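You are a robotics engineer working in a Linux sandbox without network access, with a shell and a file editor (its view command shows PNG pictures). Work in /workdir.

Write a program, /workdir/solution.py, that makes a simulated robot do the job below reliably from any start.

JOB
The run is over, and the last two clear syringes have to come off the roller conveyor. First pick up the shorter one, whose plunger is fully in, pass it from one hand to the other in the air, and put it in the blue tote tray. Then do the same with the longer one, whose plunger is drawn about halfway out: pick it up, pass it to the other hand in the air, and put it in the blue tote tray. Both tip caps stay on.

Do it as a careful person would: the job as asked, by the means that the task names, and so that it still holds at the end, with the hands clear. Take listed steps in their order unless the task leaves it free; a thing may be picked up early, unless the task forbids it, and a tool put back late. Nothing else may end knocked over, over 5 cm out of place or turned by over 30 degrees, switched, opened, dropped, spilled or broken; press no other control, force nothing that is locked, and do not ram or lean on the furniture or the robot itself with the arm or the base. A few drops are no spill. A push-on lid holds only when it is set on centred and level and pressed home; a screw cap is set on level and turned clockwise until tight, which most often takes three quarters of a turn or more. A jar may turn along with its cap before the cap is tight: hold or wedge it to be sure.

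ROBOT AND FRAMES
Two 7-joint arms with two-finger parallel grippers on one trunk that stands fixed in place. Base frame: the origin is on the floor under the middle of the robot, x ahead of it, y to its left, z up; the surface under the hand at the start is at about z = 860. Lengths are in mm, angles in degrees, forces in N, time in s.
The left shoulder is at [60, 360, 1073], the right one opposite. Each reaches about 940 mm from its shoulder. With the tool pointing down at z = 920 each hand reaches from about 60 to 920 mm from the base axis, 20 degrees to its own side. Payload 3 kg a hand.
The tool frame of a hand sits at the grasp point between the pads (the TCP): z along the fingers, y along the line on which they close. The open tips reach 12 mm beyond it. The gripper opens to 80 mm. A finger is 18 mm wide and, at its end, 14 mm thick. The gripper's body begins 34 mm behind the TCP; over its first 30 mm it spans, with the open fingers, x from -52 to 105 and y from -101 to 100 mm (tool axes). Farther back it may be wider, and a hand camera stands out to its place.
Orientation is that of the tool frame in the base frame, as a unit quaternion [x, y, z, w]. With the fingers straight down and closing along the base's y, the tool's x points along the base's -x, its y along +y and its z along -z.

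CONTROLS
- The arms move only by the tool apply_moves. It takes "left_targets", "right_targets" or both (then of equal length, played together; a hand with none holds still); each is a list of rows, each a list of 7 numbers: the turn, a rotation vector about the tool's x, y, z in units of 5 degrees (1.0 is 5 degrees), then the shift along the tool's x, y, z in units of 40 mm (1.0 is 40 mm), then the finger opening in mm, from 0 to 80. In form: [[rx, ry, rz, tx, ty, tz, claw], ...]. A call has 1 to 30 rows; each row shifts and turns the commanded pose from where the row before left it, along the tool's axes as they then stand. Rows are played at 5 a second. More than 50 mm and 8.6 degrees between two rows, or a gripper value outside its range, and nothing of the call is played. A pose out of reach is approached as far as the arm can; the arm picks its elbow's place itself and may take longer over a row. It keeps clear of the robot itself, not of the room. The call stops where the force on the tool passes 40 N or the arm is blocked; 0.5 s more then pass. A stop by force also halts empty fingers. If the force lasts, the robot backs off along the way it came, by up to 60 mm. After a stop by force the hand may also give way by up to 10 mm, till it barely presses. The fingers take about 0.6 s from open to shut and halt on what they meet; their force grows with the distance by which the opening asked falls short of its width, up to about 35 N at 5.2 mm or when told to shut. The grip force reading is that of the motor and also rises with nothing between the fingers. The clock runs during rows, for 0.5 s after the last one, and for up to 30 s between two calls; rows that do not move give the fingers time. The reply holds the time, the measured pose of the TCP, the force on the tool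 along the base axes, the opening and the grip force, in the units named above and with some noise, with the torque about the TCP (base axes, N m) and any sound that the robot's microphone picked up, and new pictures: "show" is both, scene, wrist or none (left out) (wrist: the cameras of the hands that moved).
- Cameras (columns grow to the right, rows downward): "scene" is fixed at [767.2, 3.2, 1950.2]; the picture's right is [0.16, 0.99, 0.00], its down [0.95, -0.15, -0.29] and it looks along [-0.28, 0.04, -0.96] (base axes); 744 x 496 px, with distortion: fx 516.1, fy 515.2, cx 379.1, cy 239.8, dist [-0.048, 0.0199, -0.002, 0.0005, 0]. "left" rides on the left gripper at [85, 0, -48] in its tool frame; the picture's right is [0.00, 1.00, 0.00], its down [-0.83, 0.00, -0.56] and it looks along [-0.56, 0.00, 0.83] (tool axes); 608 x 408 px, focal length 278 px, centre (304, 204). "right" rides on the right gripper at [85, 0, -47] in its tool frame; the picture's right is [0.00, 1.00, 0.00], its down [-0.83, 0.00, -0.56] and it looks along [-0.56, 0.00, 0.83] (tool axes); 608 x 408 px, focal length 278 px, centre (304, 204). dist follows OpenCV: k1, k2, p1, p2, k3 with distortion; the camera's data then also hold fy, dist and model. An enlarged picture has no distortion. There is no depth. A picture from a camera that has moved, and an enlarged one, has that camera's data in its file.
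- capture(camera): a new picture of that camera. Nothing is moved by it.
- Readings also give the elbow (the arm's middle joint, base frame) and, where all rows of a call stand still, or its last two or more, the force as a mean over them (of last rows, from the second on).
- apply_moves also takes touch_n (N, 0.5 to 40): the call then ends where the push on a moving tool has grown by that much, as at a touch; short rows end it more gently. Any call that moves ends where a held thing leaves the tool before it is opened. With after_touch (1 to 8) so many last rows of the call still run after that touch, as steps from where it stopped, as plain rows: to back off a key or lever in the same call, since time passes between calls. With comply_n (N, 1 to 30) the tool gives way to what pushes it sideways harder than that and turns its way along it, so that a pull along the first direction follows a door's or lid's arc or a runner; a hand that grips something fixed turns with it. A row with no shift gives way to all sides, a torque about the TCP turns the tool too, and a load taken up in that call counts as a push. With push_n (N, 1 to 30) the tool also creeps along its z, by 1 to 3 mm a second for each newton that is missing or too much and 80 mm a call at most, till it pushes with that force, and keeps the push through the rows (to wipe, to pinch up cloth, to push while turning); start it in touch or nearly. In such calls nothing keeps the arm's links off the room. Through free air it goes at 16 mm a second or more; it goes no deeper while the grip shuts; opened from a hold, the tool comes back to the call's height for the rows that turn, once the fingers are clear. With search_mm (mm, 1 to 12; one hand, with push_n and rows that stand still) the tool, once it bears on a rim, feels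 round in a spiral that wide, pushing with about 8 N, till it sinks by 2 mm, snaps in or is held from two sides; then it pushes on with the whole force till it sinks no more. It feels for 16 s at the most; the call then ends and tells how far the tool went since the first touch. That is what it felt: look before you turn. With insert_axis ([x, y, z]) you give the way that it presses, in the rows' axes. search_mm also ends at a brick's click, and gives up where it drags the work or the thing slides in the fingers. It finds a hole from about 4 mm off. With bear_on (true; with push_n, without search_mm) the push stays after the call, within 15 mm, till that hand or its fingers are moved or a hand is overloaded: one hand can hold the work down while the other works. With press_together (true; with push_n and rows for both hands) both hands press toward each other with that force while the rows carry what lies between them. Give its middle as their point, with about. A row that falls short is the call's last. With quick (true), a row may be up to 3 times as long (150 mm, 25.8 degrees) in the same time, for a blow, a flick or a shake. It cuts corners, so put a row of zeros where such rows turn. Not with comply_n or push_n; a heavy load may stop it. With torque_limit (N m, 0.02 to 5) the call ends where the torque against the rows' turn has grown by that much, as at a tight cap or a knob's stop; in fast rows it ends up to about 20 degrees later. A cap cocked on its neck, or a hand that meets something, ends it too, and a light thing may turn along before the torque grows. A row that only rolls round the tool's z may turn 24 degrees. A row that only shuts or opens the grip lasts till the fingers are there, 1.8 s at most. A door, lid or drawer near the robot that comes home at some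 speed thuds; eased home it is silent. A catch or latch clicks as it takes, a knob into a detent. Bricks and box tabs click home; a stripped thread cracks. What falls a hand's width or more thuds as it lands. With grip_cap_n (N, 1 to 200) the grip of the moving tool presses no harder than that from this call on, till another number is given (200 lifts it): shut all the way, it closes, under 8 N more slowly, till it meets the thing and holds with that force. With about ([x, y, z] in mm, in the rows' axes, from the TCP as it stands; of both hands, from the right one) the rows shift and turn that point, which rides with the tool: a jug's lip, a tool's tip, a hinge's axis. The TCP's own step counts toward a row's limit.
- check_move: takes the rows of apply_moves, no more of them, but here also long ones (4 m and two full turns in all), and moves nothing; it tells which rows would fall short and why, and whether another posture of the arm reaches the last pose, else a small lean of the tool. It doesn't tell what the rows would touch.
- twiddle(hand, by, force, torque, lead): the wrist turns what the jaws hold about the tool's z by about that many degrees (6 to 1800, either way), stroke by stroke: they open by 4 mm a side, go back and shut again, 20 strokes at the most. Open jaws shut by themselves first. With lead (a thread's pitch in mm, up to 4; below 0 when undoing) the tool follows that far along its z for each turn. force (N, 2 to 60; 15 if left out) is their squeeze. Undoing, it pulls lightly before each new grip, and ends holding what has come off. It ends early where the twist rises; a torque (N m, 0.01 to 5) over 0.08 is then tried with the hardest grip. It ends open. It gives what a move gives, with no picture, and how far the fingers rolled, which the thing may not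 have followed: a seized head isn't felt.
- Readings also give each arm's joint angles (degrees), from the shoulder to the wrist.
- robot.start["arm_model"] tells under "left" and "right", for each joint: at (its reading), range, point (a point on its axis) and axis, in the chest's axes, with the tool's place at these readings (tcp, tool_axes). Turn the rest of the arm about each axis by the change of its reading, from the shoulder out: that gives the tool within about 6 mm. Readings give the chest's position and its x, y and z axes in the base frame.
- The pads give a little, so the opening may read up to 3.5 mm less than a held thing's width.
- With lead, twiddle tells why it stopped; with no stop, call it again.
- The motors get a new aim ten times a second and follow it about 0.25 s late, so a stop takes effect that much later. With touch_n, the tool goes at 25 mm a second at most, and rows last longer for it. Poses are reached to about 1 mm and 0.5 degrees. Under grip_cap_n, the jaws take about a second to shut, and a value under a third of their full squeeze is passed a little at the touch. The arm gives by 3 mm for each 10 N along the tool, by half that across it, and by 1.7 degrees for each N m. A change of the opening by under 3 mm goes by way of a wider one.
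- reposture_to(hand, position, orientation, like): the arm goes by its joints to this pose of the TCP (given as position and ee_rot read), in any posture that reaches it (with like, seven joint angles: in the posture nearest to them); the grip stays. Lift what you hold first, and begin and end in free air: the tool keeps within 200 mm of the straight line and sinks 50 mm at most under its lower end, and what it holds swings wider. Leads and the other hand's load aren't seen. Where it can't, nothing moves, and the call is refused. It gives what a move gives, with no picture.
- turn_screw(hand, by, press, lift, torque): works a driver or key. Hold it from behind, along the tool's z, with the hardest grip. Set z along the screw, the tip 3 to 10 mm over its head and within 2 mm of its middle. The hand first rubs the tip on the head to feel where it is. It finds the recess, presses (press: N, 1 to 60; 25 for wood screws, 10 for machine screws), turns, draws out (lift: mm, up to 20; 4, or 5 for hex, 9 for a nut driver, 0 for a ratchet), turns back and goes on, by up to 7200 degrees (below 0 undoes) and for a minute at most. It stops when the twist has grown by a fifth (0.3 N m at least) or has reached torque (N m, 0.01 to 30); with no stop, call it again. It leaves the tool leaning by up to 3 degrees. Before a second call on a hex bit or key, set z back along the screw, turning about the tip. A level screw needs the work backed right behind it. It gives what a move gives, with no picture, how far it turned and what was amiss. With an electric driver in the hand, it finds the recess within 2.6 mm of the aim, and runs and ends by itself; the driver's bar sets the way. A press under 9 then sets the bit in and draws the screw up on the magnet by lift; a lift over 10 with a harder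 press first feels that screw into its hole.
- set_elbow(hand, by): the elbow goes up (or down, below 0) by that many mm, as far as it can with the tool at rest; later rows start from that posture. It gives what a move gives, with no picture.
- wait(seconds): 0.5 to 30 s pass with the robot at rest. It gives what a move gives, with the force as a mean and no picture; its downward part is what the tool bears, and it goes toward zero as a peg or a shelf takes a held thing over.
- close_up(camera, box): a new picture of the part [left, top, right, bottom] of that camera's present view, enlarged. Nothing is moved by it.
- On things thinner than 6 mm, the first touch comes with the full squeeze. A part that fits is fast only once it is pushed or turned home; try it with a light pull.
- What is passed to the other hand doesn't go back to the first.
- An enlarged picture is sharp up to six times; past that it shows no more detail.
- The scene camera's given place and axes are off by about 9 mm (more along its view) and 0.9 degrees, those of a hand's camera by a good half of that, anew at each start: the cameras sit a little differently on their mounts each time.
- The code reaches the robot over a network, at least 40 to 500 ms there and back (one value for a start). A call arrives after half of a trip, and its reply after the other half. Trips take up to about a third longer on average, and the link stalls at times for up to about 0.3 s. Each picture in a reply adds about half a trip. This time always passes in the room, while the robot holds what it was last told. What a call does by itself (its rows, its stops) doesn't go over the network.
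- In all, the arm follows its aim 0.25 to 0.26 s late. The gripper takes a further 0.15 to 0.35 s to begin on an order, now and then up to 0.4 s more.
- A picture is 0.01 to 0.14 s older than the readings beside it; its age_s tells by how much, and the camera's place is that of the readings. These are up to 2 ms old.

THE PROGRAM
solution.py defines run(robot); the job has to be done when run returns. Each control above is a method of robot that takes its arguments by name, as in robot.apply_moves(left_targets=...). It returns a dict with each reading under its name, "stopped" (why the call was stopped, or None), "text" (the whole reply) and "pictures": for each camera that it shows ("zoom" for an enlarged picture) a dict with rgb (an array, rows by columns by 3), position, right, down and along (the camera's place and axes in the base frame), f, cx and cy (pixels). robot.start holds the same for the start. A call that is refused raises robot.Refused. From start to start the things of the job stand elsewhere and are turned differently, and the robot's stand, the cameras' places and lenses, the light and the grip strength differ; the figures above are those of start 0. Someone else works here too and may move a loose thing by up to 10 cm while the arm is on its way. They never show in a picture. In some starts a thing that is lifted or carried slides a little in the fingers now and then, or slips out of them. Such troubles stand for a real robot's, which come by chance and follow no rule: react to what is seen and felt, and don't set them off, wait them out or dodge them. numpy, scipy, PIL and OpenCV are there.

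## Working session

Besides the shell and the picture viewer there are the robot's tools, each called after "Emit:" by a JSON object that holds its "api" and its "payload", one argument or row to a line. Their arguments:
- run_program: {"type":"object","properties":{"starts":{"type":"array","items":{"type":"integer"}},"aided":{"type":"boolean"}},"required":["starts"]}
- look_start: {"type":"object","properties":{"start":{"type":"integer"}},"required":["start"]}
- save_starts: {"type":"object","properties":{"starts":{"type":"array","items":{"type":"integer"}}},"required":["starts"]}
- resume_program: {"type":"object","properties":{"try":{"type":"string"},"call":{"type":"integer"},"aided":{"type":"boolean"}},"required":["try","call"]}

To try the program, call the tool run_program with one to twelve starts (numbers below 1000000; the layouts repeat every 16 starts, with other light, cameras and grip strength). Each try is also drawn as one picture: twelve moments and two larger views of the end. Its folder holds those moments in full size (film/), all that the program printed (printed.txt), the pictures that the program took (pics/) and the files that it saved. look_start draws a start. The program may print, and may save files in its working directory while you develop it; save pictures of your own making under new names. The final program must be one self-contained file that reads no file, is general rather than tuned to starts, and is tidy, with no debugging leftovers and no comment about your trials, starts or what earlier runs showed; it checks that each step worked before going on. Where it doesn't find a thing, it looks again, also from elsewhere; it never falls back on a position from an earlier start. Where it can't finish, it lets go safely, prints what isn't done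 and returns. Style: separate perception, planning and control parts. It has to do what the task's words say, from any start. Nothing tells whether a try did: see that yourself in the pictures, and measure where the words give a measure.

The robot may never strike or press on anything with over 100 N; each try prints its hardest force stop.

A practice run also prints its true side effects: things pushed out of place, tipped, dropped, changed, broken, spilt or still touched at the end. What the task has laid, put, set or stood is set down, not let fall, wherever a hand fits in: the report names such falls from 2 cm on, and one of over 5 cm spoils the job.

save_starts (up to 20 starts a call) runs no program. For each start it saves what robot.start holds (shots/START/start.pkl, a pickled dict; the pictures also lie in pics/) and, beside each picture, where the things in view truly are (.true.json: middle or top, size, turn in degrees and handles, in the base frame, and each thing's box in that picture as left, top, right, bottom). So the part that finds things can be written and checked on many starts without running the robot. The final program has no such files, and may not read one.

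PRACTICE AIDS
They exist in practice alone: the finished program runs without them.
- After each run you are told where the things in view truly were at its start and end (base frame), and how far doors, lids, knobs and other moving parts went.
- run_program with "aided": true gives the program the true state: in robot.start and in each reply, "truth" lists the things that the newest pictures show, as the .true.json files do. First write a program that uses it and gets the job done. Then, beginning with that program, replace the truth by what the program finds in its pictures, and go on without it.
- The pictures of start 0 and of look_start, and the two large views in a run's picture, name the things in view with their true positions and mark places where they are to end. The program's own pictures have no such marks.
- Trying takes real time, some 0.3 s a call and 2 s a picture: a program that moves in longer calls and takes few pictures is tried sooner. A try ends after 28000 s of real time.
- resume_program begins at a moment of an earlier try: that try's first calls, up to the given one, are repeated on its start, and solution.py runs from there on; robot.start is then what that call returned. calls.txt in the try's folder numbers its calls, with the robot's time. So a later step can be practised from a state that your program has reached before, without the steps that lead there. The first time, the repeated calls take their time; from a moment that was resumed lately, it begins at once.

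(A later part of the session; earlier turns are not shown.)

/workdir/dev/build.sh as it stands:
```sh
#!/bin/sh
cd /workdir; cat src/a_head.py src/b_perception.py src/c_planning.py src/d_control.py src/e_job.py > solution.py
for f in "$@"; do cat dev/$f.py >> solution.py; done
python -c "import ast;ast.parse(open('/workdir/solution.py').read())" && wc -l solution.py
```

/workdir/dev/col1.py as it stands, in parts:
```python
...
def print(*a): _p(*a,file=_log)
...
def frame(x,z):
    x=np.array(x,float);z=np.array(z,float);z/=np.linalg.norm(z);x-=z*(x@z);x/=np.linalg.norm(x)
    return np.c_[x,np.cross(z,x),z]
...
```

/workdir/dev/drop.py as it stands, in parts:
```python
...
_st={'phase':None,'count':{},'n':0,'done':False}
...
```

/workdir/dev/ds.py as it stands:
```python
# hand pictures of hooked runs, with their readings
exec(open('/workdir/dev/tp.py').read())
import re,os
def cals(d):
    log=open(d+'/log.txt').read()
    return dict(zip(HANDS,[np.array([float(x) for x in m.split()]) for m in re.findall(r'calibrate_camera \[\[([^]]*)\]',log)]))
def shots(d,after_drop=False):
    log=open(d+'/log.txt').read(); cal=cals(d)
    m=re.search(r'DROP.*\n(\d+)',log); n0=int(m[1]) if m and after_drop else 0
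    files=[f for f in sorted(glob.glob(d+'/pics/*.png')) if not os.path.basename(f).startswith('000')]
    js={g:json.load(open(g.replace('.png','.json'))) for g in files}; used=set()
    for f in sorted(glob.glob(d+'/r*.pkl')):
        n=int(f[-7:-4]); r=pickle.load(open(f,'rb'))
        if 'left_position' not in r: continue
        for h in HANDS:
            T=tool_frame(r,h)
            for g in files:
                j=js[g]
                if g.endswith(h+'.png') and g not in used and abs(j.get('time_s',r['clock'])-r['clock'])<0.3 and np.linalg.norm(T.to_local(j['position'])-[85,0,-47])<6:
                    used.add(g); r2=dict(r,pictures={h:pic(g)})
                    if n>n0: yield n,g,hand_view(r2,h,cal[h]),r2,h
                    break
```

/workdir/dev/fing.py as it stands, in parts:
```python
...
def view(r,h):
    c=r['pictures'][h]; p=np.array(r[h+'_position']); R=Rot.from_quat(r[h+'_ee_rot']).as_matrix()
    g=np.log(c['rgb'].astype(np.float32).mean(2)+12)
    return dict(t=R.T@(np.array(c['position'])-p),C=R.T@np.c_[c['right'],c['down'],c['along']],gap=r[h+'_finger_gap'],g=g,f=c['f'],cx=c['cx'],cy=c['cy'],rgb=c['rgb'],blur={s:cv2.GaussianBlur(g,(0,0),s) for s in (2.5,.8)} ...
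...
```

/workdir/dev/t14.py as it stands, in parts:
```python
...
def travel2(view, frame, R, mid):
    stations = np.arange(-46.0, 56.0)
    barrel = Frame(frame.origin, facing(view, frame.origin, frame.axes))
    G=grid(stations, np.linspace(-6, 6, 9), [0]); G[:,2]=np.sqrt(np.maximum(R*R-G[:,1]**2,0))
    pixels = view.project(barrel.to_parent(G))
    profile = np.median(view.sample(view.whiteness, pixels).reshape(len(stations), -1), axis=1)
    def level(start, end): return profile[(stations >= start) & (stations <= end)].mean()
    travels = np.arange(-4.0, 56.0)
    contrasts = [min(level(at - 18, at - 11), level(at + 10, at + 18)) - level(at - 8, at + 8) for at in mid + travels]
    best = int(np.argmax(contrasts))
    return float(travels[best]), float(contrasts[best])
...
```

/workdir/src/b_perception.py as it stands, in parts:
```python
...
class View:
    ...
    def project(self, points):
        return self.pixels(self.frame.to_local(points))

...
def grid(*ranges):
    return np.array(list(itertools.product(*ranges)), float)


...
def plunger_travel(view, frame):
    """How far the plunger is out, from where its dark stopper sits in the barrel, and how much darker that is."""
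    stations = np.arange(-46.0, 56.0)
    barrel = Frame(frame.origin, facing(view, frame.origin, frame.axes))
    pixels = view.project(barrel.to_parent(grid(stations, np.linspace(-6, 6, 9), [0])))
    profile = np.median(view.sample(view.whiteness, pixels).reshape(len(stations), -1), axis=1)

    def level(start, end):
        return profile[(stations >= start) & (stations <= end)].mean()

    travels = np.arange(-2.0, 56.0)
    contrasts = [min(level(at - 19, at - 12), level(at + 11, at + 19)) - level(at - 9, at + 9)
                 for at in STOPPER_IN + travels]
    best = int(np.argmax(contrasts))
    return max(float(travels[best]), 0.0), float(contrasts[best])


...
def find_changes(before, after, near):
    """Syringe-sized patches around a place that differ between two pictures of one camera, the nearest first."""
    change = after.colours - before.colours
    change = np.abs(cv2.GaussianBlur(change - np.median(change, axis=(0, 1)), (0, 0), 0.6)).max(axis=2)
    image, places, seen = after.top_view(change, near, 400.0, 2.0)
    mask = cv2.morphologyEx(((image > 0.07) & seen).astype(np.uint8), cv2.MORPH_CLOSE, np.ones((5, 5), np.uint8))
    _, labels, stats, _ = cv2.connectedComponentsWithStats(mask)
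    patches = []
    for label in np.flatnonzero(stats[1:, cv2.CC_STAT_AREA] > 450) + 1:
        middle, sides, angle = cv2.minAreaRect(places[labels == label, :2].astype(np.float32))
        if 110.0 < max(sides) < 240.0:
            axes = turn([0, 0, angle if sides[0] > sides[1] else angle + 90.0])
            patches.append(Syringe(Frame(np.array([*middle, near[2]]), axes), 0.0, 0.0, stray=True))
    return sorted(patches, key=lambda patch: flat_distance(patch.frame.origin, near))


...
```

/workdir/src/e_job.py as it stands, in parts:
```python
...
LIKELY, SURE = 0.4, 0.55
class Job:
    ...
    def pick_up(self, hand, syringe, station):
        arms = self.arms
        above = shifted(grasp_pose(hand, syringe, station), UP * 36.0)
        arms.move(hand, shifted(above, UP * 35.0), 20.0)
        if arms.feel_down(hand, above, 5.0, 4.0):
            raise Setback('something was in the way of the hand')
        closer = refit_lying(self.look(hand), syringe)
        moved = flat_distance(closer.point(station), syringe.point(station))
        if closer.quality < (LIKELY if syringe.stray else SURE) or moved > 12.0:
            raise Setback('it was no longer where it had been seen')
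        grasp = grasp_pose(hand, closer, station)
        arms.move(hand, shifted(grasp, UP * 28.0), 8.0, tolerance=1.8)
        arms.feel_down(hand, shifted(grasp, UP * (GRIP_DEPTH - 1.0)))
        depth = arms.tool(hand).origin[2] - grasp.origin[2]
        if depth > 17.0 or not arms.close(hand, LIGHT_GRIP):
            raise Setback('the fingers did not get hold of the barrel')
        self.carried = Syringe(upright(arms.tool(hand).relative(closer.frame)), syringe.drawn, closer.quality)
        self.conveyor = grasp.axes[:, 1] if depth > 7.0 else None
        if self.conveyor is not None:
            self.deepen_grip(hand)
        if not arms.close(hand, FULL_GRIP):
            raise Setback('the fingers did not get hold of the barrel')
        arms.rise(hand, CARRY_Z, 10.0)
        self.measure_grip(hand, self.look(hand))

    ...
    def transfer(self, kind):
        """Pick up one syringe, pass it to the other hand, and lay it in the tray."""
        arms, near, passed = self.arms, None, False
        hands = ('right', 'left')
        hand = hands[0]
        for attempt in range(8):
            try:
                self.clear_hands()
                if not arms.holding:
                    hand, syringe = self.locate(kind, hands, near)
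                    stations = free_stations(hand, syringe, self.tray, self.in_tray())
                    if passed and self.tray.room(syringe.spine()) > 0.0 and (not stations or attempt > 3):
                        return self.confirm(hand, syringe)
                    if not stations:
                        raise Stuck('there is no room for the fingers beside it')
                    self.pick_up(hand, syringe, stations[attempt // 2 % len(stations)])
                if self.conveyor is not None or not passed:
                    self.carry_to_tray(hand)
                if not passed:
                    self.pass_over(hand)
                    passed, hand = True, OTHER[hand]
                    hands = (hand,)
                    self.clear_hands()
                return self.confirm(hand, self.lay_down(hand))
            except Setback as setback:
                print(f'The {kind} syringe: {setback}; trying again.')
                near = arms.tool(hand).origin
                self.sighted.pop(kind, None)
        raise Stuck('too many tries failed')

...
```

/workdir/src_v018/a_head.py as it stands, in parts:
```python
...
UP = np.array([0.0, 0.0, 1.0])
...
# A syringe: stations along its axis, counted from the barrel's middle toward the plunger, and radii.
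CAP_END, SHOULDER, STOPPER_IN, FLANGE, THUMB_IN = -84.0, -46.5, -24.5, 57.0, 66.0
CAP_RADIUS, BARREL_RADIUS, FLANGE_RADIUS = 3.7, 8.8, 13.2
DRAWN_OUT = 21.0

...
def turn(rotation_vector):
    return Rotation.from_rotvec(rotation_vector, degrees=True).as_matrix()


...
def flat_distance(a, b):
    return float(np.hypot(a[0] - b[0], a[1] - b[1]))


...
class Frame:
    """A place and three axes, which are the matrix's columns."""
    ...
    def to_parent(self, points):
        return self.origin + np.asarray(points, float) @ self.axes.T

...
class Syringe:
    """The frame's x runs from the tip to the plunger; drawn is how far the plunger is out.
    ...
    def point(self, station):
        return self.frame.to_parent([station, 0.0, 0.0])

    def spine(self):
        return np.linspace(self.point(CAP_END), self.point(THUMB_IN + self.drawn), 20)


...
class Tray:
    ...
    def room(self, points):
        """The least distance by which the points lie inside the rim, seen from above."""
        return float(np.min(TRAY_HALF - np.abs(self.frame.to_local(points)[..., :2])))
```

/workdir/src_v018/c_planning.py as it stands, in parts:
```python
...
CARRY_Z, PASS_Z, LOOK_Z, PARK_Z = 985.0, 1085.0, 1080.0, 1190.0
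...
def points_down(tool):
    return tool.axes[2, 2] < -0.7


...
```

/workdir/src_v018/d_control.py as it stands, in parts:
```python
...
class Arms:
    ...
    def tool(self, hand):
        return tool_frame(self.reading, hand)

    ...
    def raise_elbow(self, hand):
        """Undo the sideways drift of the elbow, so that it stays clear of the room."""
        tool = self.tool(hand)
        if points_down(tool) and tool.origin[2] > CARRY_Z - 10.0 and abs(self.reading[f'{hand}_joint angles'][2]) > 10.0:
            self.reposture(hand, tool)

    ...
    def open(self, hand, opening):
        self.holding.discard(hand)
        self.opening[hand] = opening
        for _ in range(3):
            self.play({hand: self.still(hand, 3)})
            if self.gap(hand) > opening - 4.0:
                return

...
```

```bash
cd /workdir; python dev/t4.py > /tmp/t4_old.txt; python - <<'EOF'
def edit(p,pairs):
    s=open(p).read()
    for a,b in pairs:
        assert s.count(a)==1,(s.count(a),a)
        s=s.replace(a,b)
    open(p,'w').write(s)
edit('src/a_head.py',[("-84.0, -46.5, -24.5, 57.0","-84.0, -46.5, -27.0, 57.0"),
 ("CAP_RADIUS, BARREL_RADIUS, FLANGE_RADIUS = 3.7, 8.8, 13.2\nDRAWN_OUT = 21.0","CAP_RADIUS, STOPPER_RADIUS, BARREL_RADIUS, FLANGE_RADIUS = 3.7, 7.0, 8.8, 13.2\nDRAWN_OUT = 18.0")])
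edit('src/b_perception.py',[("""    pixels = view.project(barrel.to_parent(grid(stations, np.linspace(-6, 6, 9), [0])))
""","""    x, y = grid(stations, np.linspace(-6, 6, 9)).T
    pixels = view.project(barrel.to_parent(np.column_stack([x, y, np.sqrt(STOPPER_RADIUS ** 2 - y ** 2)])))
"""),("min(level(at - 19, at - 12), level(at + 11, at + 19)) - level(at - 9, at + 9)","min(level(at - 18, at - 11), level(at + 10, at + 18)) - level(at - 8, at + 8)"),
("""            axes = turn([0, 0, angle if sides[0] > sides[1] else angle + 90.0])
            patches.append(Syringe(Frame(np.array([*middle, near[2]]), axes), 0.0, 0.0, stray=True))
""","""            for yaw in angle + np.array([0.0, 180.0] if sides[0] > sides[1] else [90.0, 270.0]):
                patches.append(Syringe(Frame(np.array([*middle, near[2]]), turn([0, 0, yaw])), 0.0, 0.0, stray=True))
"""),
('''    """Syringe-sized patches around a place that differ between two pictures of one camera, the nearest first."""''',
'''    """Syringe-sized patches around a place that differ between two pictures of one camera, the nearest first.

    Each is given twice, since the tip may be at either end.
    """''')])
edit('src/d_control.py',[("""        if points_down(tool) and tool.origin[2] > CARRY_Z - 10.0 and abs(self.reading[f'{hand}_joint angles'][2]) > 10.0:
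""","""        drift = abs(self.reading[f'{hand}_joint angles'][2])
        if points_down(tool) and tool.origin[2] > CARRY_Z - 10.0 and drift > 10.0:
""")])
EOF
python dev/t4.py > /tmp/t4_new.txt; paste -d'\n' /tmp/t4_old.txt /tmp/t4_new.txt | sed 's/ -\?[0-9]*,-\?[0-9]*,-\?[0-9]* a/ a/g' | paste - - | cut -c1-170
```

```text
0 s [L a0 d32 q0.64][S a0 d0 q0.63] 6.5 0.6	0 s [L a0 d33 q0.64][S a0 d0 q0.63] 6.9 0.6
0 r [S a0 d7 q0.72] 5.0 0.4	0 r [S a0 d2 q0.72] 5.5 0.5
1 s [L a0 d31 q0.72][S a0 d0 q0.70] 	1 s [L a0 d32 q0.72][S a0 d0 q0.70] 
1 r [S a0 d4 q0.77][FALSE q0.32] 	1 r [S a0 d2 q0.77][FALSE q0.32] 
2 s [L a-0 d27 q0.53] 	2 s [L a-0 d28 q0.53] 
2 r [L a-0 d34 q0.73][S a-1 d2 q0.72] 	2 r [L a-0 d32 q0.73][S a-1 d2 q0.72] 
3 s [L a0 d32 q0.70][S a-0 d0 q0.60] 	3 s [L a0 d32 q0.70][S a-0 d0 q0.60] 
3 r [L a-0 d33 q0.74][S a0 d2 q0.71] 	3 r [L a-0 d30 q0.74][S a0 d0 q0.71] 
4 s [L a-1 d32 q0.64][S a-0 d0 q0.63] 	4 s [L a-1 d33 q0.64][S a-0 d0 q0.63] 
4 r [S a-0 d8 q0.72] 	4 r [S a-0 d4 q0.72] 
5 s [L a-1 d32 q0.71][S a-1 d0 q0.70] 	5 s [L a-1 d33 q0.71][S a-1 d0 q0.70] 
5 r [S a-0 d5 q0.76] 	5 r [S a-0 d2 q0.76] 
6 s [L a-1 d32 q0.66][S a-0 d0 q0.64][FALSE q0.36] 	6 s [L a-1 d33 q0.66][S a-0 d1 q0.64][FALSE q0.33] 
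6 r [S a0 d3 q0.66] 	6 r [S a0 d2 q0.66] 
7 s [L a-0 d30 q0.65][S a-0 d0 q0.64] 	7 s [L a-0 d32 q0.65][S a-0 d0 q0.64] 
7 r [L a-0 d34 q0.65][S a-0 d4 q0.64] 	7 r [L a-0 d31 q0.65][S a-0 d2 q0.64] 
8 s [L a-0 d31 q0.69][S a-0 d0 q0.68] 	8 s [L a-0 d32 q0.69][S a-0 d0 q0.68] 
8 r [L a-0 d33 q0.78][S a-0 d3 q0.74] 	8 r [L a-0 d31 q0.78][S a-0 d2 q0.74] 
9 s [L a0 d29 q0.69][S a-0 d0 q0.67] 	9 s [L a0 d32 q0.69][S a-0 d0 q0.67] 
9 r [L a0 d33 q0.76][S a0 d4 q0.73] 	9 r [L a0 d30 q0.76][S a0 d2 q0.73] 
10 s [L a-1 d33 q0.59][S a-1 d0 q0.57][FALSE q0.47] 	10 s [L a-1 d33 q0.59][S a-1 d0 q0.57][FALSE q0.47] 
10 r [S a0 d12 q0.69] 	10 r [S a0 d5 q0.69] 
11 s [L a0 d32 q0.70][S a-0 d1 q0.66] 	11 s [L a0 d31 q0.70][S a-0 d1 q0.66] 
11 r [S a-0 d9 q0.69][L a0 d36 q0.47] 	11 r [S a-0 d4 q0.69][L a0 d31 q0.38] 
12 s [L a-0 d32 q0.67][S a-0 d0 q0.66] 	12 s [L a-0 d33 q0.67][S a-0 d0 q0.66] 
12 r [S a-0 d7 q0.75][L a-0 d34 q0.69] 	12 r [S a-0 d3 q0.75][L a-0 d30 q0.64] 
13 s [L a-1 d32 q0.68][S a-0 d0 q0.67] 	13 s [L a-1 d32 q0.68][S a-0 d0 q0.67] 
13 r [L a0 d32 q0.76][S a0 d1 q0.63][FALSE q0.34] 	13 r [L a0 d31 q0.76][S a0 d0 q0.63][FALSE q0.34] 
14 s [L a-0 d32 q0.64][S a0 d0 q0.63] 	14 s [L a-0 d33 q0.64][S a0 d0 q0.63] 
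14 r [S a0 d11 q0.74] 	14 r [S a0 d5 q0.74] 
15 s [L a1 d30 q0.71][S a1 d0 q0.69] 	15 s [L a1 d30 q0.71][S a1 d1 q0.69] 
15 r [S a-0 d12 q0.73] 	15 r [S a-0 d5 q0.73] 
```

```bash
cd /workdir; python - <<'EOF'
s=open('src/e_job.py').read()
a="""        moved = flat_distance(closer.point(station), syringe.point(station))
        if closer.quality < (LIKELY if syringe.stray else SURE) or moved > 12.0:
"""
assert a in s
s=s.replace(a,"""        if closer.quality < LIKELY or flat_distance(closer.point(station), syringe.point(station)) > 12.0:
""")
open('src/e_job.py','w').write(s)
EOF
dev/build.sh hook drop
```

```text
1301 solution.py
```

Emit:
{"api": "run_program", "payload": {
  "starts": [0,1,5,12,14,15],
  "aided": true
}}

```text
start 0: the program ran to its end; ended at 264 s after 102 calls; force stops 0; side effects: none; picture: runs/020_start0/film.png
truly, at the start (base frame, mm): syringe middle [735.0, -281.0, 890.0], turned 45.0 degrees; blue tote tray middle [479.0, 257.0, 883.0], turned 58.0 degrees; syringe middle [623.0, -394.0, 890.0], turned -135.0 degrees; batch card middle [658.0, 162.0, 860.0], turned 139.0 degrees; tip cap middle [688.0, -234.0, 891.0], turned 45.0 degrees; conveyor emergency stop middle [786.0, 232.0, 951.0], slid to 0.0 (shut 0.0, open 8.0); speed dial middle [844.0, 193.0, 933.0], turned to 50.0 degrees (shut 0.0, open 100.0); syringe plunger middle [750.0, -296.0, 890.0], slid to -0.0 (shut 0.0, open 66.0); tip cap middle [577.0, -347.0, 890.0], turned -135.0 degrees
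truly, at the end (base frame, mm): syringe middle [469.0, 227.0, 875.0], turned -122.0 degrees; blue tote tray middle [479.0, 257.0, 883.0], turned 58.0 degrees; syringe middle [489.0, 291.0, 875.0], turned 57.0 degrees; tip cap middle [432.0, 326.0, 872.0], turned 57.0 degrees; roller chain middle [606.0, -399.0, 879.0], slid to -0.0 (shut -4.0, open 36.0); tip cap middle [413.0, 262.0, 872.0], turned -122.0 degrees; syringe plunger middle [536.0, 262.0, 878.0], slid to 35.0 (shut 0.0, open 66.0); syringe plunger middle [487.0, 216.0, 876.0], slid to 0.0 (shut 0.0, open 66.0)
truly, parts that move: conveyor emergency stop slides from 0 (shut) to 8 (open) mm: 0 at the start, 0 to 0 on the way, 0 at the end; speed dial turns from 0 (shut) to 100 (open) degrees: 50 at the start, 50 to 50 on the way, 50 at the end; syringe plunger slides from 0 (shut) to 66 (open) mm: -0 at the start, -0 to 35 on the way, 0 at the end; roller chain slides from -4 (shut) to 36 (open) mm: -0 at the start, -0 to -0 on the way, -0 at the end; conveyor start button slides from 0 (shut) to 4 (open) mm: -0 at the start, -0 to -0 on the way, -0 at the end; conveyor stop button slides from 0 (shut) to 4 (open) mm: -0 at the start, -0 to -0 on the way, -0 at the end; jog button slides from 0 (shut) to 4 (open) mm: -0 at the start, -0 to -0 on the way, -0 at the end; counter zero button slides from 0 (shut) to 4 (open) mm: -0 at the start, -0 to -0 on the way, -0 at the end
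The shorter syringe: it slipped out of the right hand; trying again.
The shorter syringe is in the tray, with its cap on.
The longer syringe is in the tray, with its cap on.

start 1: the program ran to its end; ended at 268 s after 101 calls; force stops 0; side effects: none; picture: runs/020_start1/film.png
truly, at the start (base frame, mm): syringe middle [664.0, -351.0, 890.0], turned 45.0 degrees; blue tote tray middle [363.0, 136.0, 883.0], turned -60.0 degrees; syringe middle [553.0, -465.0, 890.0], turned -135.0 degrees; conveyor emergency stop middle [716.0, 161.0, 951.0], slid to 0.0 (shut 0.0, open 8.0); kitchen scale tare button middle [662.0, 414.0, 879.0], slid to -0.0 (shut 0.0, open 2.0); kitchen scale middle [640.0, 315.0, 869.0], turned 135.0 degrees; speed dial middle [773.0, 122.0, 933.0], turned to 50.0 degrees (shut 0.0, open 100.0); batch card middle [575.0, 104.0, 860.0], turned 139.0 degrees; tip cap middle [617.0, -305.0, 891.0], turned 45.0 degrees; line main switch middle [781.0, 226.0, 932.0], turned to 90.0 degrees (shut 0.0, open 90.0); counter zero button middle [822.0, 194.0, 929.0], slid to -0.0 (shut 0.0, open 4.0); jog button middle [851.0, 164.0, 929.0], slid to -0.0 (shut 0.0, open 4.0); conveyor stop button middle [881.0, 134.0, 929.0], slid to -0.0 (shut 0.0, open 4.0); conveyor start button middle [911.0, 105.0, 929.0], slid to -0.0 (shut 0.0, open 4.0)
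truly, at the end (base frame, mm): syringe middle [385.0, 117.0, 875.0], turned -61.0 degrees; blue tote tray middle [363.0, 136.0, 883.0], turned -60.0 degrees; syringe middle [337.0, 159.0, 875.0], turned 119.0 degrees; roller chain middle [535.0, -470.0, 879.0], slid to 0.0 (shut -4.0, open 36.0); kitchen scale tare button middle [662.0, 414.0, 879.0], slid to -0.0 (shut 0.0, open 2.0); kitchen scale middle [640.0, 315.0, 869.0], turned 135.0 degrees; syringe plunger middle [386.0, 188.0, 878.0], slid to 35.0 (shut 0.0, open 66.0)
truly, parts that move: conveyor emergency stop slides from 0 (shut) to 8 (open) mm: 0 at the start, 0 to 0 on the way, 0 at the end; kitchen scale tare button slides from 0 (shut) to 2 (open) mm: -0 at the start, -0 to -0 on the way, -0 at the end; speed dial turns from 0 (shut) to 100 (open) degrees: 50 at the start, 50 to 50 on the way, 50 at the end; line main switch turns from 0 (shut) to 90 (open) degrees: 90 at the start, 90 to 90 on the way, 90 at the end; counter zero button slides from 0 (shut) to 4 (open) mm: -0 at the start, -0 to -0 on the way, -0 at the end; jog button slides from 0 (shut) to 4 (open) mm: -0 at the start, -0 to -0 on the way, -0 at the end; conveyor stop button slides from 0 (shut) to 4 (open) mm: -0 at the start, -0 to -0 on the way, -0 at the end; conveyor start button slides from 0 (shut) to 4 (open) mm: -0 at the start, -0 to -0 on the way, -0 at the end
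The shorter syringe: it slipped out of the right hand; trying again.
The shorter syringe is in the tray, with its cap on.
The longer syringe is in the tray, with its cap on.

start 5: the program ran to its end; ended at 202 s after 82 calls; force stops 0; side effects: syringe was dropped, not set down; syringe was let fall 16 cm into its place; picture: runs/020_start5/film.png
truly, at the start (base frame, mm): syringe middle [664.0, -281.0, 890.0], turned 45.0 degrees; blue tote tray middle [404.0, 181.0, 882.0], turned -99.0 degrees; syringe middle [553.0, -394.0, 890.0], turned -135.0 degrees; conveyor emergency stop middle [716.0, 232.0, 951.0], slid to 0.0 (shut 0.0, open 8.0); batch card middle [675.0, 117.0, 860.0], turned 139.0 degrees; tip cap middle [617.0, -234.0, 891.0], turned 45.0 degrees; kitchen scale middle [640.0, 385.0, 869.0], turned 135.0 degrees; speed dial middle [773.0, 193.0, 933.0], turned to 50.0 degrees (shut 0.0, open 100.0); kitchen scale tare button middle [662.0, 485.0, 879.0], slid to -0.0 (shut 0.0, open 2.0)
truly, at the end (base frame, mm): syringe middle [415.0, 152.0, 875.0], turned -106.0 degrees; blue tote tray middle [404.0, 181.0, 882.0], turned -99.0 degrees; syringe middle [350.0, 127.0, 875.0], turned -108.0 degrees; roller chain middle [535.0, -399.0, 879.0], slid to -0.0 (shut -4.0, open 36.0); kitchen scale tare button middle [662.0, 485.0, 879.0], slid to -0.0 (shut 0.0, open 2.0); kitchen scale middle [640.0, 385.0, 869.0], turned 135.0 degrees
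truly, parts that move: conveyor emergency stop slides from 0 (shut) to 8 (open) mm: 0 at the start, 0 to 0 on the way, 0 at the end; speed dial turns from 0 (shut) to 100 (open) degrees: 50 at the start, 50 to 50 on the way, 50 at the end; kitchen scale tare button slides from 0 (shut) to 2 (open) mm: -0 at the start, -0 to -0 on the way, -0 at the end; roller chain slides from -4 (shut) to 36 (open) mm: -0 at the start, -0 to -0 on the way, -0 at the end; syringe plunger slides from 0 (shut) to 66 (open) mm: 35 at the start, -0 to 35 on the way, 34.8 at the end; conveyor start button slides from 0 (shut) to 4 (open) mm: -0 at the start, -0 to -0 on the way, -0 at the end; line main switch turns from 0 (shut) to 90 (open) degrees: 90 at the start, 90 to 90 on the way, 90 at the end; counter zero button slides from 0 (shut) to 4 (open) mm: -0 at the start, -0 to -0 on the way, -0 at the end
The longer syringe: it slipped out of the left hand; trying again.
The shorter syringe is in the tray, with its cap on.
The longer syringe is in the tray, with its cap on.

start 12: the program ran to its end; ended at 286 s after 104 calls; force stops 0; side effects: none; picture: runs/020_start12/film.png
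truly, at the start (base frame, mm): syringe middle [735.0, -281.0, 890.0], turned 45.0 degrees; blue tote tray middle [429.0, 172.0, 882.0], turned -142.0 degrees; syringe middle [623.0, -394.0, 890.0], turned -135.0 degrees; tip cap middle [688.0, -234.0, 891.0], turned 45.0 degrees; batch card middle [619.0, 202.0, 860.0], turned 139.0 degrees; tip cap middle [577.0, -347.0, 890.0], turned -135.0 degrees; conveyor emergency stop middle [786.0, 232.0, 951.0], slid to 0.0 (shut 0.0, open 8.0)
truly, at the end (base frame, mm): syringe middle [407.0, 148.0, 875.0], turned -141.0 degrees; blue tote tray middle [430.0, 172.0, 882.0], turned -142.0 degrees; syringe middle [443.0, 194.0, 875.0], turned 36.0 degrees; roller chain middle [606.0, -399.0, 879.0], slid to -0.0 (shut -4.0, open 36.0); tip cap middle [402.0, 246.0, 872.0], turned 36.0 degrees; tip cap middle [367.0, 200.0, 872.0], turned -141.0 degrees
truly, parts that move: conveyor emergency stop slides from 0 (shut) to 8 (open) mm: 0 at the start, 0 to 0 on the way, 0 at the end; roller chain slides from -4 (shut) to 36 (open) mm: -0 at the start, -0 to -0 on the way, -0 at the end; syringe plunger slides from 0 (shut) to 66 (open) mm: 35 at the start, -0 to 35 on the way, 0 at the end; speed dial turns from 0 (shut) to 100 (open) degrees: 50 at the start, 50 to 50 on the way, 50 at the end; line main switch turns from 0 (shut) to 90 (open) degrees: 90 at the start, 90 to 90 on the way, 90 at the end; kitchen scale tare button slides from 0 (shut) to 2 (open) mm: -0 at the start, -0 to -0 on the way, -0 at the end; counter zero button slides from 0 (shut) to 4 (open) mm: -0 at the start, -0 to -0 on the way, -0 at the end
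The longer syringe: it slipped out of the left hand; trying again.
The shorter syringe is in the tray, with its cap on.
The longer syringe is in the tray, with its cap on.

start 14: the program ran to its end; ended at 280 s after 100 calls; force stops 0; side effects: none; picture: runs/020_start14/film.png
truly, at the start (base frame, mm): syringe middle [664.0, -351.0, 890.0], turned 45.0 degrees; blue tote tray middle [348.0, 177.0, 882.0], turned 88.0 degrees; syringe middle [553.0, -465.0, 890.0], turned -135.0 degrees; conveyor emergency stop middle [716.0, 161.0, 951.0], slid to 0.0 (shut 0.0, open 8.0); batch card middle [696.0, -17.0, 860.0], turned 139.0 degrees; speed dial middle [773.0, 122.0, 933.0], turned to 50.0 degrees (shut 0.0, open 100.0); line main switch middle [781.0, 226.0, 932.0], turned to 90.0 degrees (shut 0.0, open 90.0); tip cap middle [617.0, -305.0, 891.0], turned 45.0 degrees; counter zero button middle [822.0, 194.0, 929.0], slid to -0.0 (shut 0.0, open 4.0); jog button middle [851.0, 164.0, 929.0], slid to -0.0 (shut 0.0, open 4.0); kitchen scale tare button middle [662.0, 414.0, 879.0], slid to -0.0 (shut 0.0, open 2.0); kitchen scale middle [640.0, 315.0, 869.0], turned 135.0 degrees; conveyor stop button middle [881.0, 134.0, 929.0], slid to -0.0 (shut 0.0, open 4.0); conveyor start button middle [911.0, 105.0, 929.0], slid to -0.0 (shut 0.0, open 4.0)
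truly, at the end (base frame, mm): syringe middle [352.0, 153.0, 875.0], turned -89.0 degrees; blue tote tray middle [348.0, 177.0, 882.0], turned 88.0 degrees; syringe middle [341.0, 215.0, 875.0], turned 88.0 degrees; roller chain middle [535.0, -470.0, 879.0], slid to -0.0 (shut -4.0, open 36.0); kitchen scale tare button middle [662.0, 414.0, 879.0], slid to -0.0 (shut 0.0, open 2.0); syringe plunger middle [397.0, 214.0, 878.0], slid to 35.0 (shut 0.0, open 66.0); kitchen scale middle [640.0, 315.0, 869.0], turned 135.0 degrees; tip cap middle [275.0, 216.0, 872.0], turned 88.0 degrees
truly, parts that move: conveyor emergency stop slides from 0 (shut) to 8 (open) mm: 0 at the start, 0 to 0 on the way, 0 at the end; speed dial turns from 0 (shut) to 100 (open) degrees: 50 at the start, 50 to 50 on the way, 50 at the end; line main switch turns from 0 (shut) to 90 (open) degrees: 90 at the start, 90 to 90 on the way, 90 at the end; counter zero button slides from 0 (shut) to 4 (open) mm: -0 at the start, -0 to -0 on the way, -0 at the end; jog button slides from 0 (shut) to 4 (open) mm: -0 at the start, -0 to -0 on the way, -0 at the end; kitchen scale tare button slides from 0 (shut) to 2 (open) mm: -0 at the start, -0 to -0 on the way, -0 at the end; conveyor stop button slides from 0 (shut) to 4 (open) mm: -0 at the start, -0 to -0 on the way, -0 at the end; conveyor start button slides from 0 (shut) to 4 (open) mm: -0 at the start, -0 to -0 on the way, -0 at the end
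The shorter syringe: it slipped out of the right hand; trying again.
The shorter syringe is in the tray, with its cap on.
The longer syringe is in the tray, with its cap on.

start 15: the program ran to its end; ended at 263 s after 100 calls; force stops 0; side effects: syringe was dropped, not set down; syringe was let fall 19 cm into its place; picture: runs/020_start15/film.png
truly, at the start (base frame, mm): syringe middle [735.0, -281.0, 890.0], turned 45.0 degrees; blue tote tray middle [361.0, 269.0, 882.0], turned -127.0 degrees; syringe middle [623.0, -394.0, 890.0], turned -135.0 degrees; batch card middle [602.0, 218.0, 860.0], turned 139.0 degrees; conveyor emergency stop middle [786.0, 232.0, 951.0], slid to 0.0 (shut 0.0, open 8.0); speed dial middle [844.0, 193.0, 933.0], turned to 50.0 degrees (shut 0.0, open 100.0); line main switch middle [851.0, 297.0, 932.0], turned to 90.0 degrees (shut 0.0, open 90.0); tip cap middle [688.0, -234.0, 891.0], turned 45.0 degrees; kitchen scale tare button middle [733.0, 485.0, 879.0], slid to -0.0 (shut 0.0, open 2.0); kitchen scale middle [711.0, 385.0, 869.0], turned 135.0 degrees; counter zero button middle [892.0, 264.0, 929.0], slid to -0.0 (shut 0.0, open 4.0); jog button middle [922.0, 235.0, 929.0], slid to -0.0 (shut 0.0, open 4.0)
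truly, at the end (base frame, mm): syringe middle [347.0, 237.0, 875.0], turned -143.0 degrees; blue tote tray middle [361.0, 269.0, 882.0], turned -127.0 degrees; syringe middle [371.0, 296.0, 875.0], turned 53.0 degrees; tip cap middle [318.0, 335.0, 872.0], turned 53.0 degrees; roller chain middle [606.0, -399.0, 879.0], slid to -0.0 (shut -4.0, open 36.0); syringe plunger middle [416.0, 263.0, 878.0], slid to 35.0 (shut 0.0, open 66.0); tip cap middle [296.0, 278.0, 872.0], turned -144.0 degrees; syringe plunger middle [364.0, 223.0, 876.0], slid to -0.0 (shut 0.0, open 66.0)
truly, parts that move: conveyor emergency stop slides from 0 (shut) to 8 (open) mm: 0 at the start, 0 to 0 on the way, 0 at the end; speed dial turns from 0 (shut) to 100 (open) degrees: 50 at the start, 50 to 50 on the way, 50 at the end; line main switch turns from 0 (shut) to 90 (open) degrees: 90 at the start, 90 to 90 on the way, 90 at the end; kitchen scale tare button slides from 0 (shut) to 2 (open) mm: -0 at the start, -0 to -0 on the way, -0 at the end; counter zero button slides from 0 (shut) to 4 (open) mm: -0 at the start, -0 to -0 on the way, -0 at the end; jog button slides from 0 (shut) to 4 (open) mm: -0 at the start, -0 to -0 on the way, -0 at the end; roller chain slides from -4 (shut) to 36 (open) mm: -0 at the start, -0 to -0 on the way, -0 at the end; syringe plunger slides from 0 (shut) to 66 (open) mm: 35 at the start, -0 to 35 on the way, -0 at the end
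The shorter syringe: it slipped out of the left hand; trying again.
The shorter syringe is in the tray, with its cap on.
The longer syringe is in the tray, with its cap on.
```

```bash
cd /workdir; for s in 5 15; do echo == $s; sed -n '/DROP/,$p' runs/020_start$s/log.txt | grep -a "= \|##\|!!\|truth at\|capture\|STOP" | cut -c1-200 | head -14; done; python - <<'EOF'
exec(open('/workdir/dev/ds.py').read())
tiles=[]
for d,k in (('020_start5',[0]),('020_start15',[0])):
    S=list(shots('/workdir/runs/'+d,True))
    for i in k:
        n,g,v,r,h=S[i]; print(n,g); tiles.append(cv2.resize(r['pictures'][h]['rgb'],None,fx=1.5,fy=1.5,interpolation=cv2.INTER_CUBIC))
Image.fromarray(np.hstack(tiles[:2])).save('/tmp/m.png')
EOF
```

```text
== 5
71 apply l n15 t171.6 p[ 390.6  201.8 1083.2] g0.0 F[0.6 0.6 0.2] J[ -2 -33   4 157  60  73 -29] E[ -44  351 1381]  STOP stopped in row 1: the held thing left the tool 
!! lay_down it slipped out of the left hand
## locate longer [left] [ 390.6  201.8 1083.2]
75 capture {'camera': 'scene'}
   = find_syringes [<[346.3 127.2 873.2] yaw-19 p0 d35 q0.85> <[410.6 151.8 870.5] yaw-23 p0 d2 q0.82>]
   truth at [415.0, 152.0, 875.0] -106.0 93
   truth at [350.0, 127.0, 875.0] -108.0 92
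   = find_syringes [<[349.7 127.7 876.5] yaw-19 p0 d30 q0.92> <[410.9 152.1 878.2] yaw-22 p0 d0 q0.90>]
   = refit_lying <[349.6 127.7 876.7] yaw-19 p0 d30 q0.92>
   = free_stations []
   truth at [415.0, 152.0, 875.0] -106.0 93
   truth at [350.0, 127.0, 875.0] -108.0 92
   = find_tray <T[405.4 183.5 905. ] yaw170 q0.74>
   = refit_lying <[412.9 154.1 878. ] yaw-23 p1 d0 q0.90>
== 15
33 apply l n16 t92.1 p[ 389.3  225.1 1083.2] g0.0 F[0.2 0.7 0. ] J[  4 -26 -11 155  60  83 -40] E[  -6  381 1393]  STOP stopped in row 1: the held thing left the tool HEARD
!! lay_down it slipped out of the left hand
## locate shorter [left] [ 389.3  225.1 1083.2]
37 capture {'camera': 'scene'}
   = find_syringes [<[355.7 340.1 884.8] yaw-14 p0 d0 q0.77> <[ 629.9 -393.1  879.8] yaw-44 p0 d31 q0.72>]
   truth at [356.0, 340.0, 875.0] 81.0 93
   truth at [623.0, -394.0, 890.0] -135.0 90
   = find_syringes [<[353.8 341.  878.5] yaw-15 p0 d0 q0.85>]
   = refit_lying <[353.7 341.  879.1] yaw-15 p-1 d0 q0.86>
   = free_stations [-12.00 -28.00]
## pick_up left <[353.7 341.  879.1] yaw-15 p-1 d0 q0.86> -12.00
   truth at [623.0, -394.0, 890.0] -135.0 90
   = refit_lying <[351.1 341.6 877.4] yaw-15 p0 d0 q0.55>
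45 apply l n30 t131.9 p[339.2 343.  876.2] g33.6 F[-0.5  0.4  0.3] J[ 47 -34 -60 174 -54  38  24] E[  16  511 1358] {'touch_n': 2.0} STOP stopped in row 30 (left hand): the force on the tool changed b
78 /workdir/runs/020_start5/pics/101_left.png
40 /workdir/runs/020_start15/pics/054_left.png
```

View /tmp/m.png

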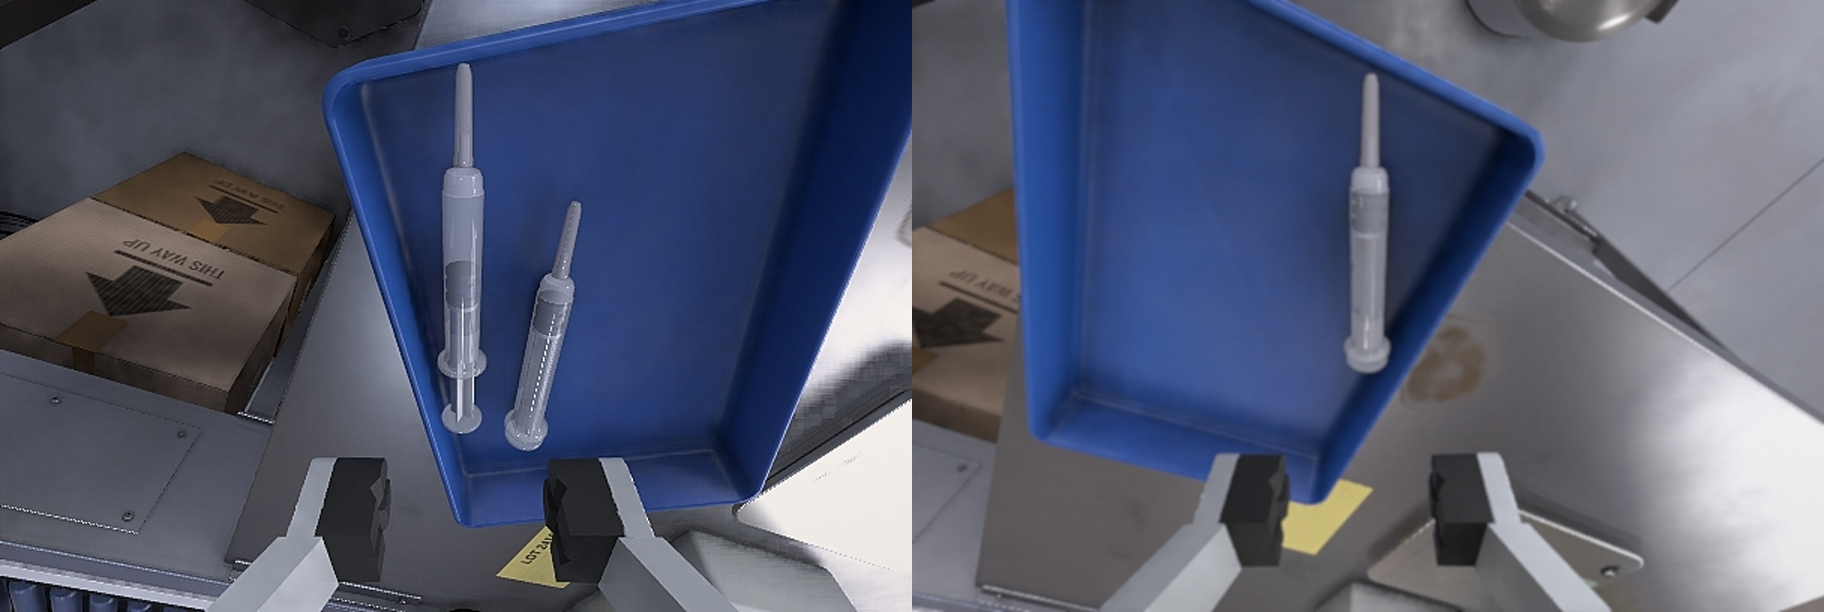

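```bash
cd /workdir; sed -n '/DROP/,$p' runs/020_start15/log.txt | sed 's/ J\[.*E\[[^]]*\]//' | cut -c1-170 | sed -n 18,62p
```

```text
   = free_stations [-12.00 -28.00]
## pick_up left <[353.7 341.  879.1] yaw-15 p-1 d0 q0.86> -12.00
41 apply l n4 t120.0 p[341.2 343.1 950.4] g33.6 F[-0.2  0.7 -0.2]   
42 apply l n8 t122.3 p[342.7 345.3 914.8] g33.6 F[-0.3  0.6  0.3] {'touch_n': 4.0}  
43 apply l n1 t123.3 p[342.8 345.4 914.8] g33.6 F[-0.8  0.4  0. ] {'show': 'wrist'}  
   truth in [-14.1  -2.   39.8] 81.0 93
   truth tray [361.0, 269.0, 882.0] -127.0
   truth at [623.0, -394.0, 890.0] -135.0 90
   = refit_lying <[351.1 341.6 877.4] yaw-15 p0 d0 q0.55>
44 apply l n2 t124.9 p[339.7 343.6 905.6] g33.6 F[-0.2 -0.8  0.2]   
45 apply l n30 t131.9 p[339.2 343.  876.2] g33.6 F[-0.5  0.4  0.3] {'touch_n': 2.0} STOP stopped in row 30 (left hand): the force on the tool changed by as much as was as
46 apply l n3 t134.7 p[339.2 343.  876.2] g17.4 F[ 0.7  0.1 -0.3] {'grip_cap_n': 4.0}  
47 apply l n3 t136.0 p[339.2 343.  876.2] g17.0 F[ 0.2 -0.8  0.8] {'grip_cap_n': 200.0}  
48 apply l n11 t139.0 p[339.1 344.  983.6] g17.0 F[-0.4  0.2  0.5]   
49 apply l n1 t139.9 p[339.1 344.1 983.8] g17.0 F[-0.6 -0.1 -0.3] {'show': 'wrist'}  
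   truth in [-16.4   0.    1.8] 82.0 92
   truth tray [361.0, 269.0, 882.0] -127.0
   truth at [623.0, -394.0, 890.0] -135.0 90
   = refit_held <F[-14.4  -0.2   4.5] ax[-57.3   0.2   1.7]>
## lay_down left
50 apply l n5 t142.1 p[ 316.9  300.2 1080.4] g17.0 F[ 0.2 -0.1  0.2]   
51 apply l n1 t143.1 p[ 316.9  300.4 1080. ] g17.0 F[ 0.  -0.1 -0.9] {'show': 'wrist'}  
   truth in [-16.1   0.3   1.1] 60.0 92
   truth tray [361.0, 269.0, 882.0] -127.0
   truth at [623.0, -394.0, 890.0] -135.0 90
   = find_tray <T[359.3 267.3 905. ] yaw143 q0.65>
   = refit_held <F[-15.6  -0.    4.7] ax[-57.3   0.3  -0. ]>
   = slot_pose <F[337.2 248.8 876. ] ax[-46.   34.2   0. ]>
52 apply l n8 t146.2 p[337.2 248.9 948.7] g17.0 F[-0.6 -0.1  0.4]   
53 apply l n1 t147.2 p[337.3 248.9 948.6] g17.0 F[ 0.5  0.2 -0.5] {'show': 'wrist'}  
   truth in [-16.9   0.2   1.6] 59.0 92
   truth tray [361.0, 269.0, 882.0] -127.0
   truth at [623.0, -394.0, 890.0] -135.0 90
   = tray_is_at True
54 apply l n19 t151.9 p[336.4 249.3 890.7] g17.0 F[ 0.2 -0.3  0. ] {'touch_n': 2.5}  
55 apply l n25 t156.0 p[336.  249.7 876.4] g17.0 F[-0.2  0.6  0.6] {'touch_n': 2.0} STOP stopped in row 17 (left hand): the force on the tool changed by as much as was as
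56 apply l n3 t157.8 p[336.1 249.8 876.4] g28.0 F[-0.2 -0.3 -0.3]   
57 apply l n10 t160.5 p[335.6 250.2 983.1] g28.0 F[ 0.6 -0.2 -0.4]   
58 apply l n5 t162.3 p[ 317.3  300.4 1082.9] g28.0 F[-0.1 -0.2 -0.2]   
59 apply l n1 t163.2 p[ 317.2  300.2 1082.6] g28.0 F[-0.1 -0.1  0.6] {'show': 'wrist'}  
   truth at [347.0, 237.0, 875.0] -143.0 93
   truth tray [361.0, 269.0, 882.0] -127.0
   truth at [623.0, -394.0, 890.0] -135.0 90
   = find_tray <T[358.9 267.6 905. ] yaw143 q0.70>
   = refit_lying <[346.  238.9 878.4] yaw-39 p0 d1 q0.89>
```

```bash
cd /workdir; python - <<'EOF'
s=open('src/e_job.py').read()
a="""                    if passed and self.tray.room(syringe.spine()) > 0.0 and (not stations or attempt > 3):
"""
assert a in s
s=s.replace(a,a+"""                        print(f'The {kind} syringe fell into the tray, and could not be set down there by hand.')
""")
open('src/e_job.py','w').write(s)
EOF
cat > dev/moved.py <<'EOF'


# dev: stale beliefs, as if things had been moved
_mv={'n':0,'rng':None}
def _off(f,d,yaw,rng,along=None):
    a=rng.uniform(0,6.28); v=np.array([np.cos(a),np.sin(a),0]) if along is None else along*rng.choice([-1,1])
    return Frame(f.origin+v*d,turn([0,0,rng.choice([-1,1])*yaw])@f.axes)
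_prep=Job.prepare
def _prepare(s):
    _prep(s); rng=_mv['rng']=np.random.default_rng(int(s.robot.start['left_position'][0]))
    s.tray=replace(s.tray,frame=_off(s.tray.frame,95,20,rng))
    for k,v in s.sighted.items(): s.sighted[k]=replace(v,frame=_off(v.frame,95,15,rng))
Job.prepare=_prepare
_pick=Job.pick_up
def _pick_up(s,hand,sy,st):
    _mv['n']+=1
    if _mv['n']==1:
        sy=replace(sy,frame=_off(sy.frame,31.75*_mv['rng'].integers(1,4),0,_mv['rng'],np.cross(UP,sy.frame.axes[:,0])))
        _st['count']['pick_up']=_st['count'].get('pick_up',0)-1
    return _pick(s,hand,sy,st)
Job.pick_up=_pick_up
EOF
dev/build.sh hook drop moved
```

```text
1323 solution.py
```

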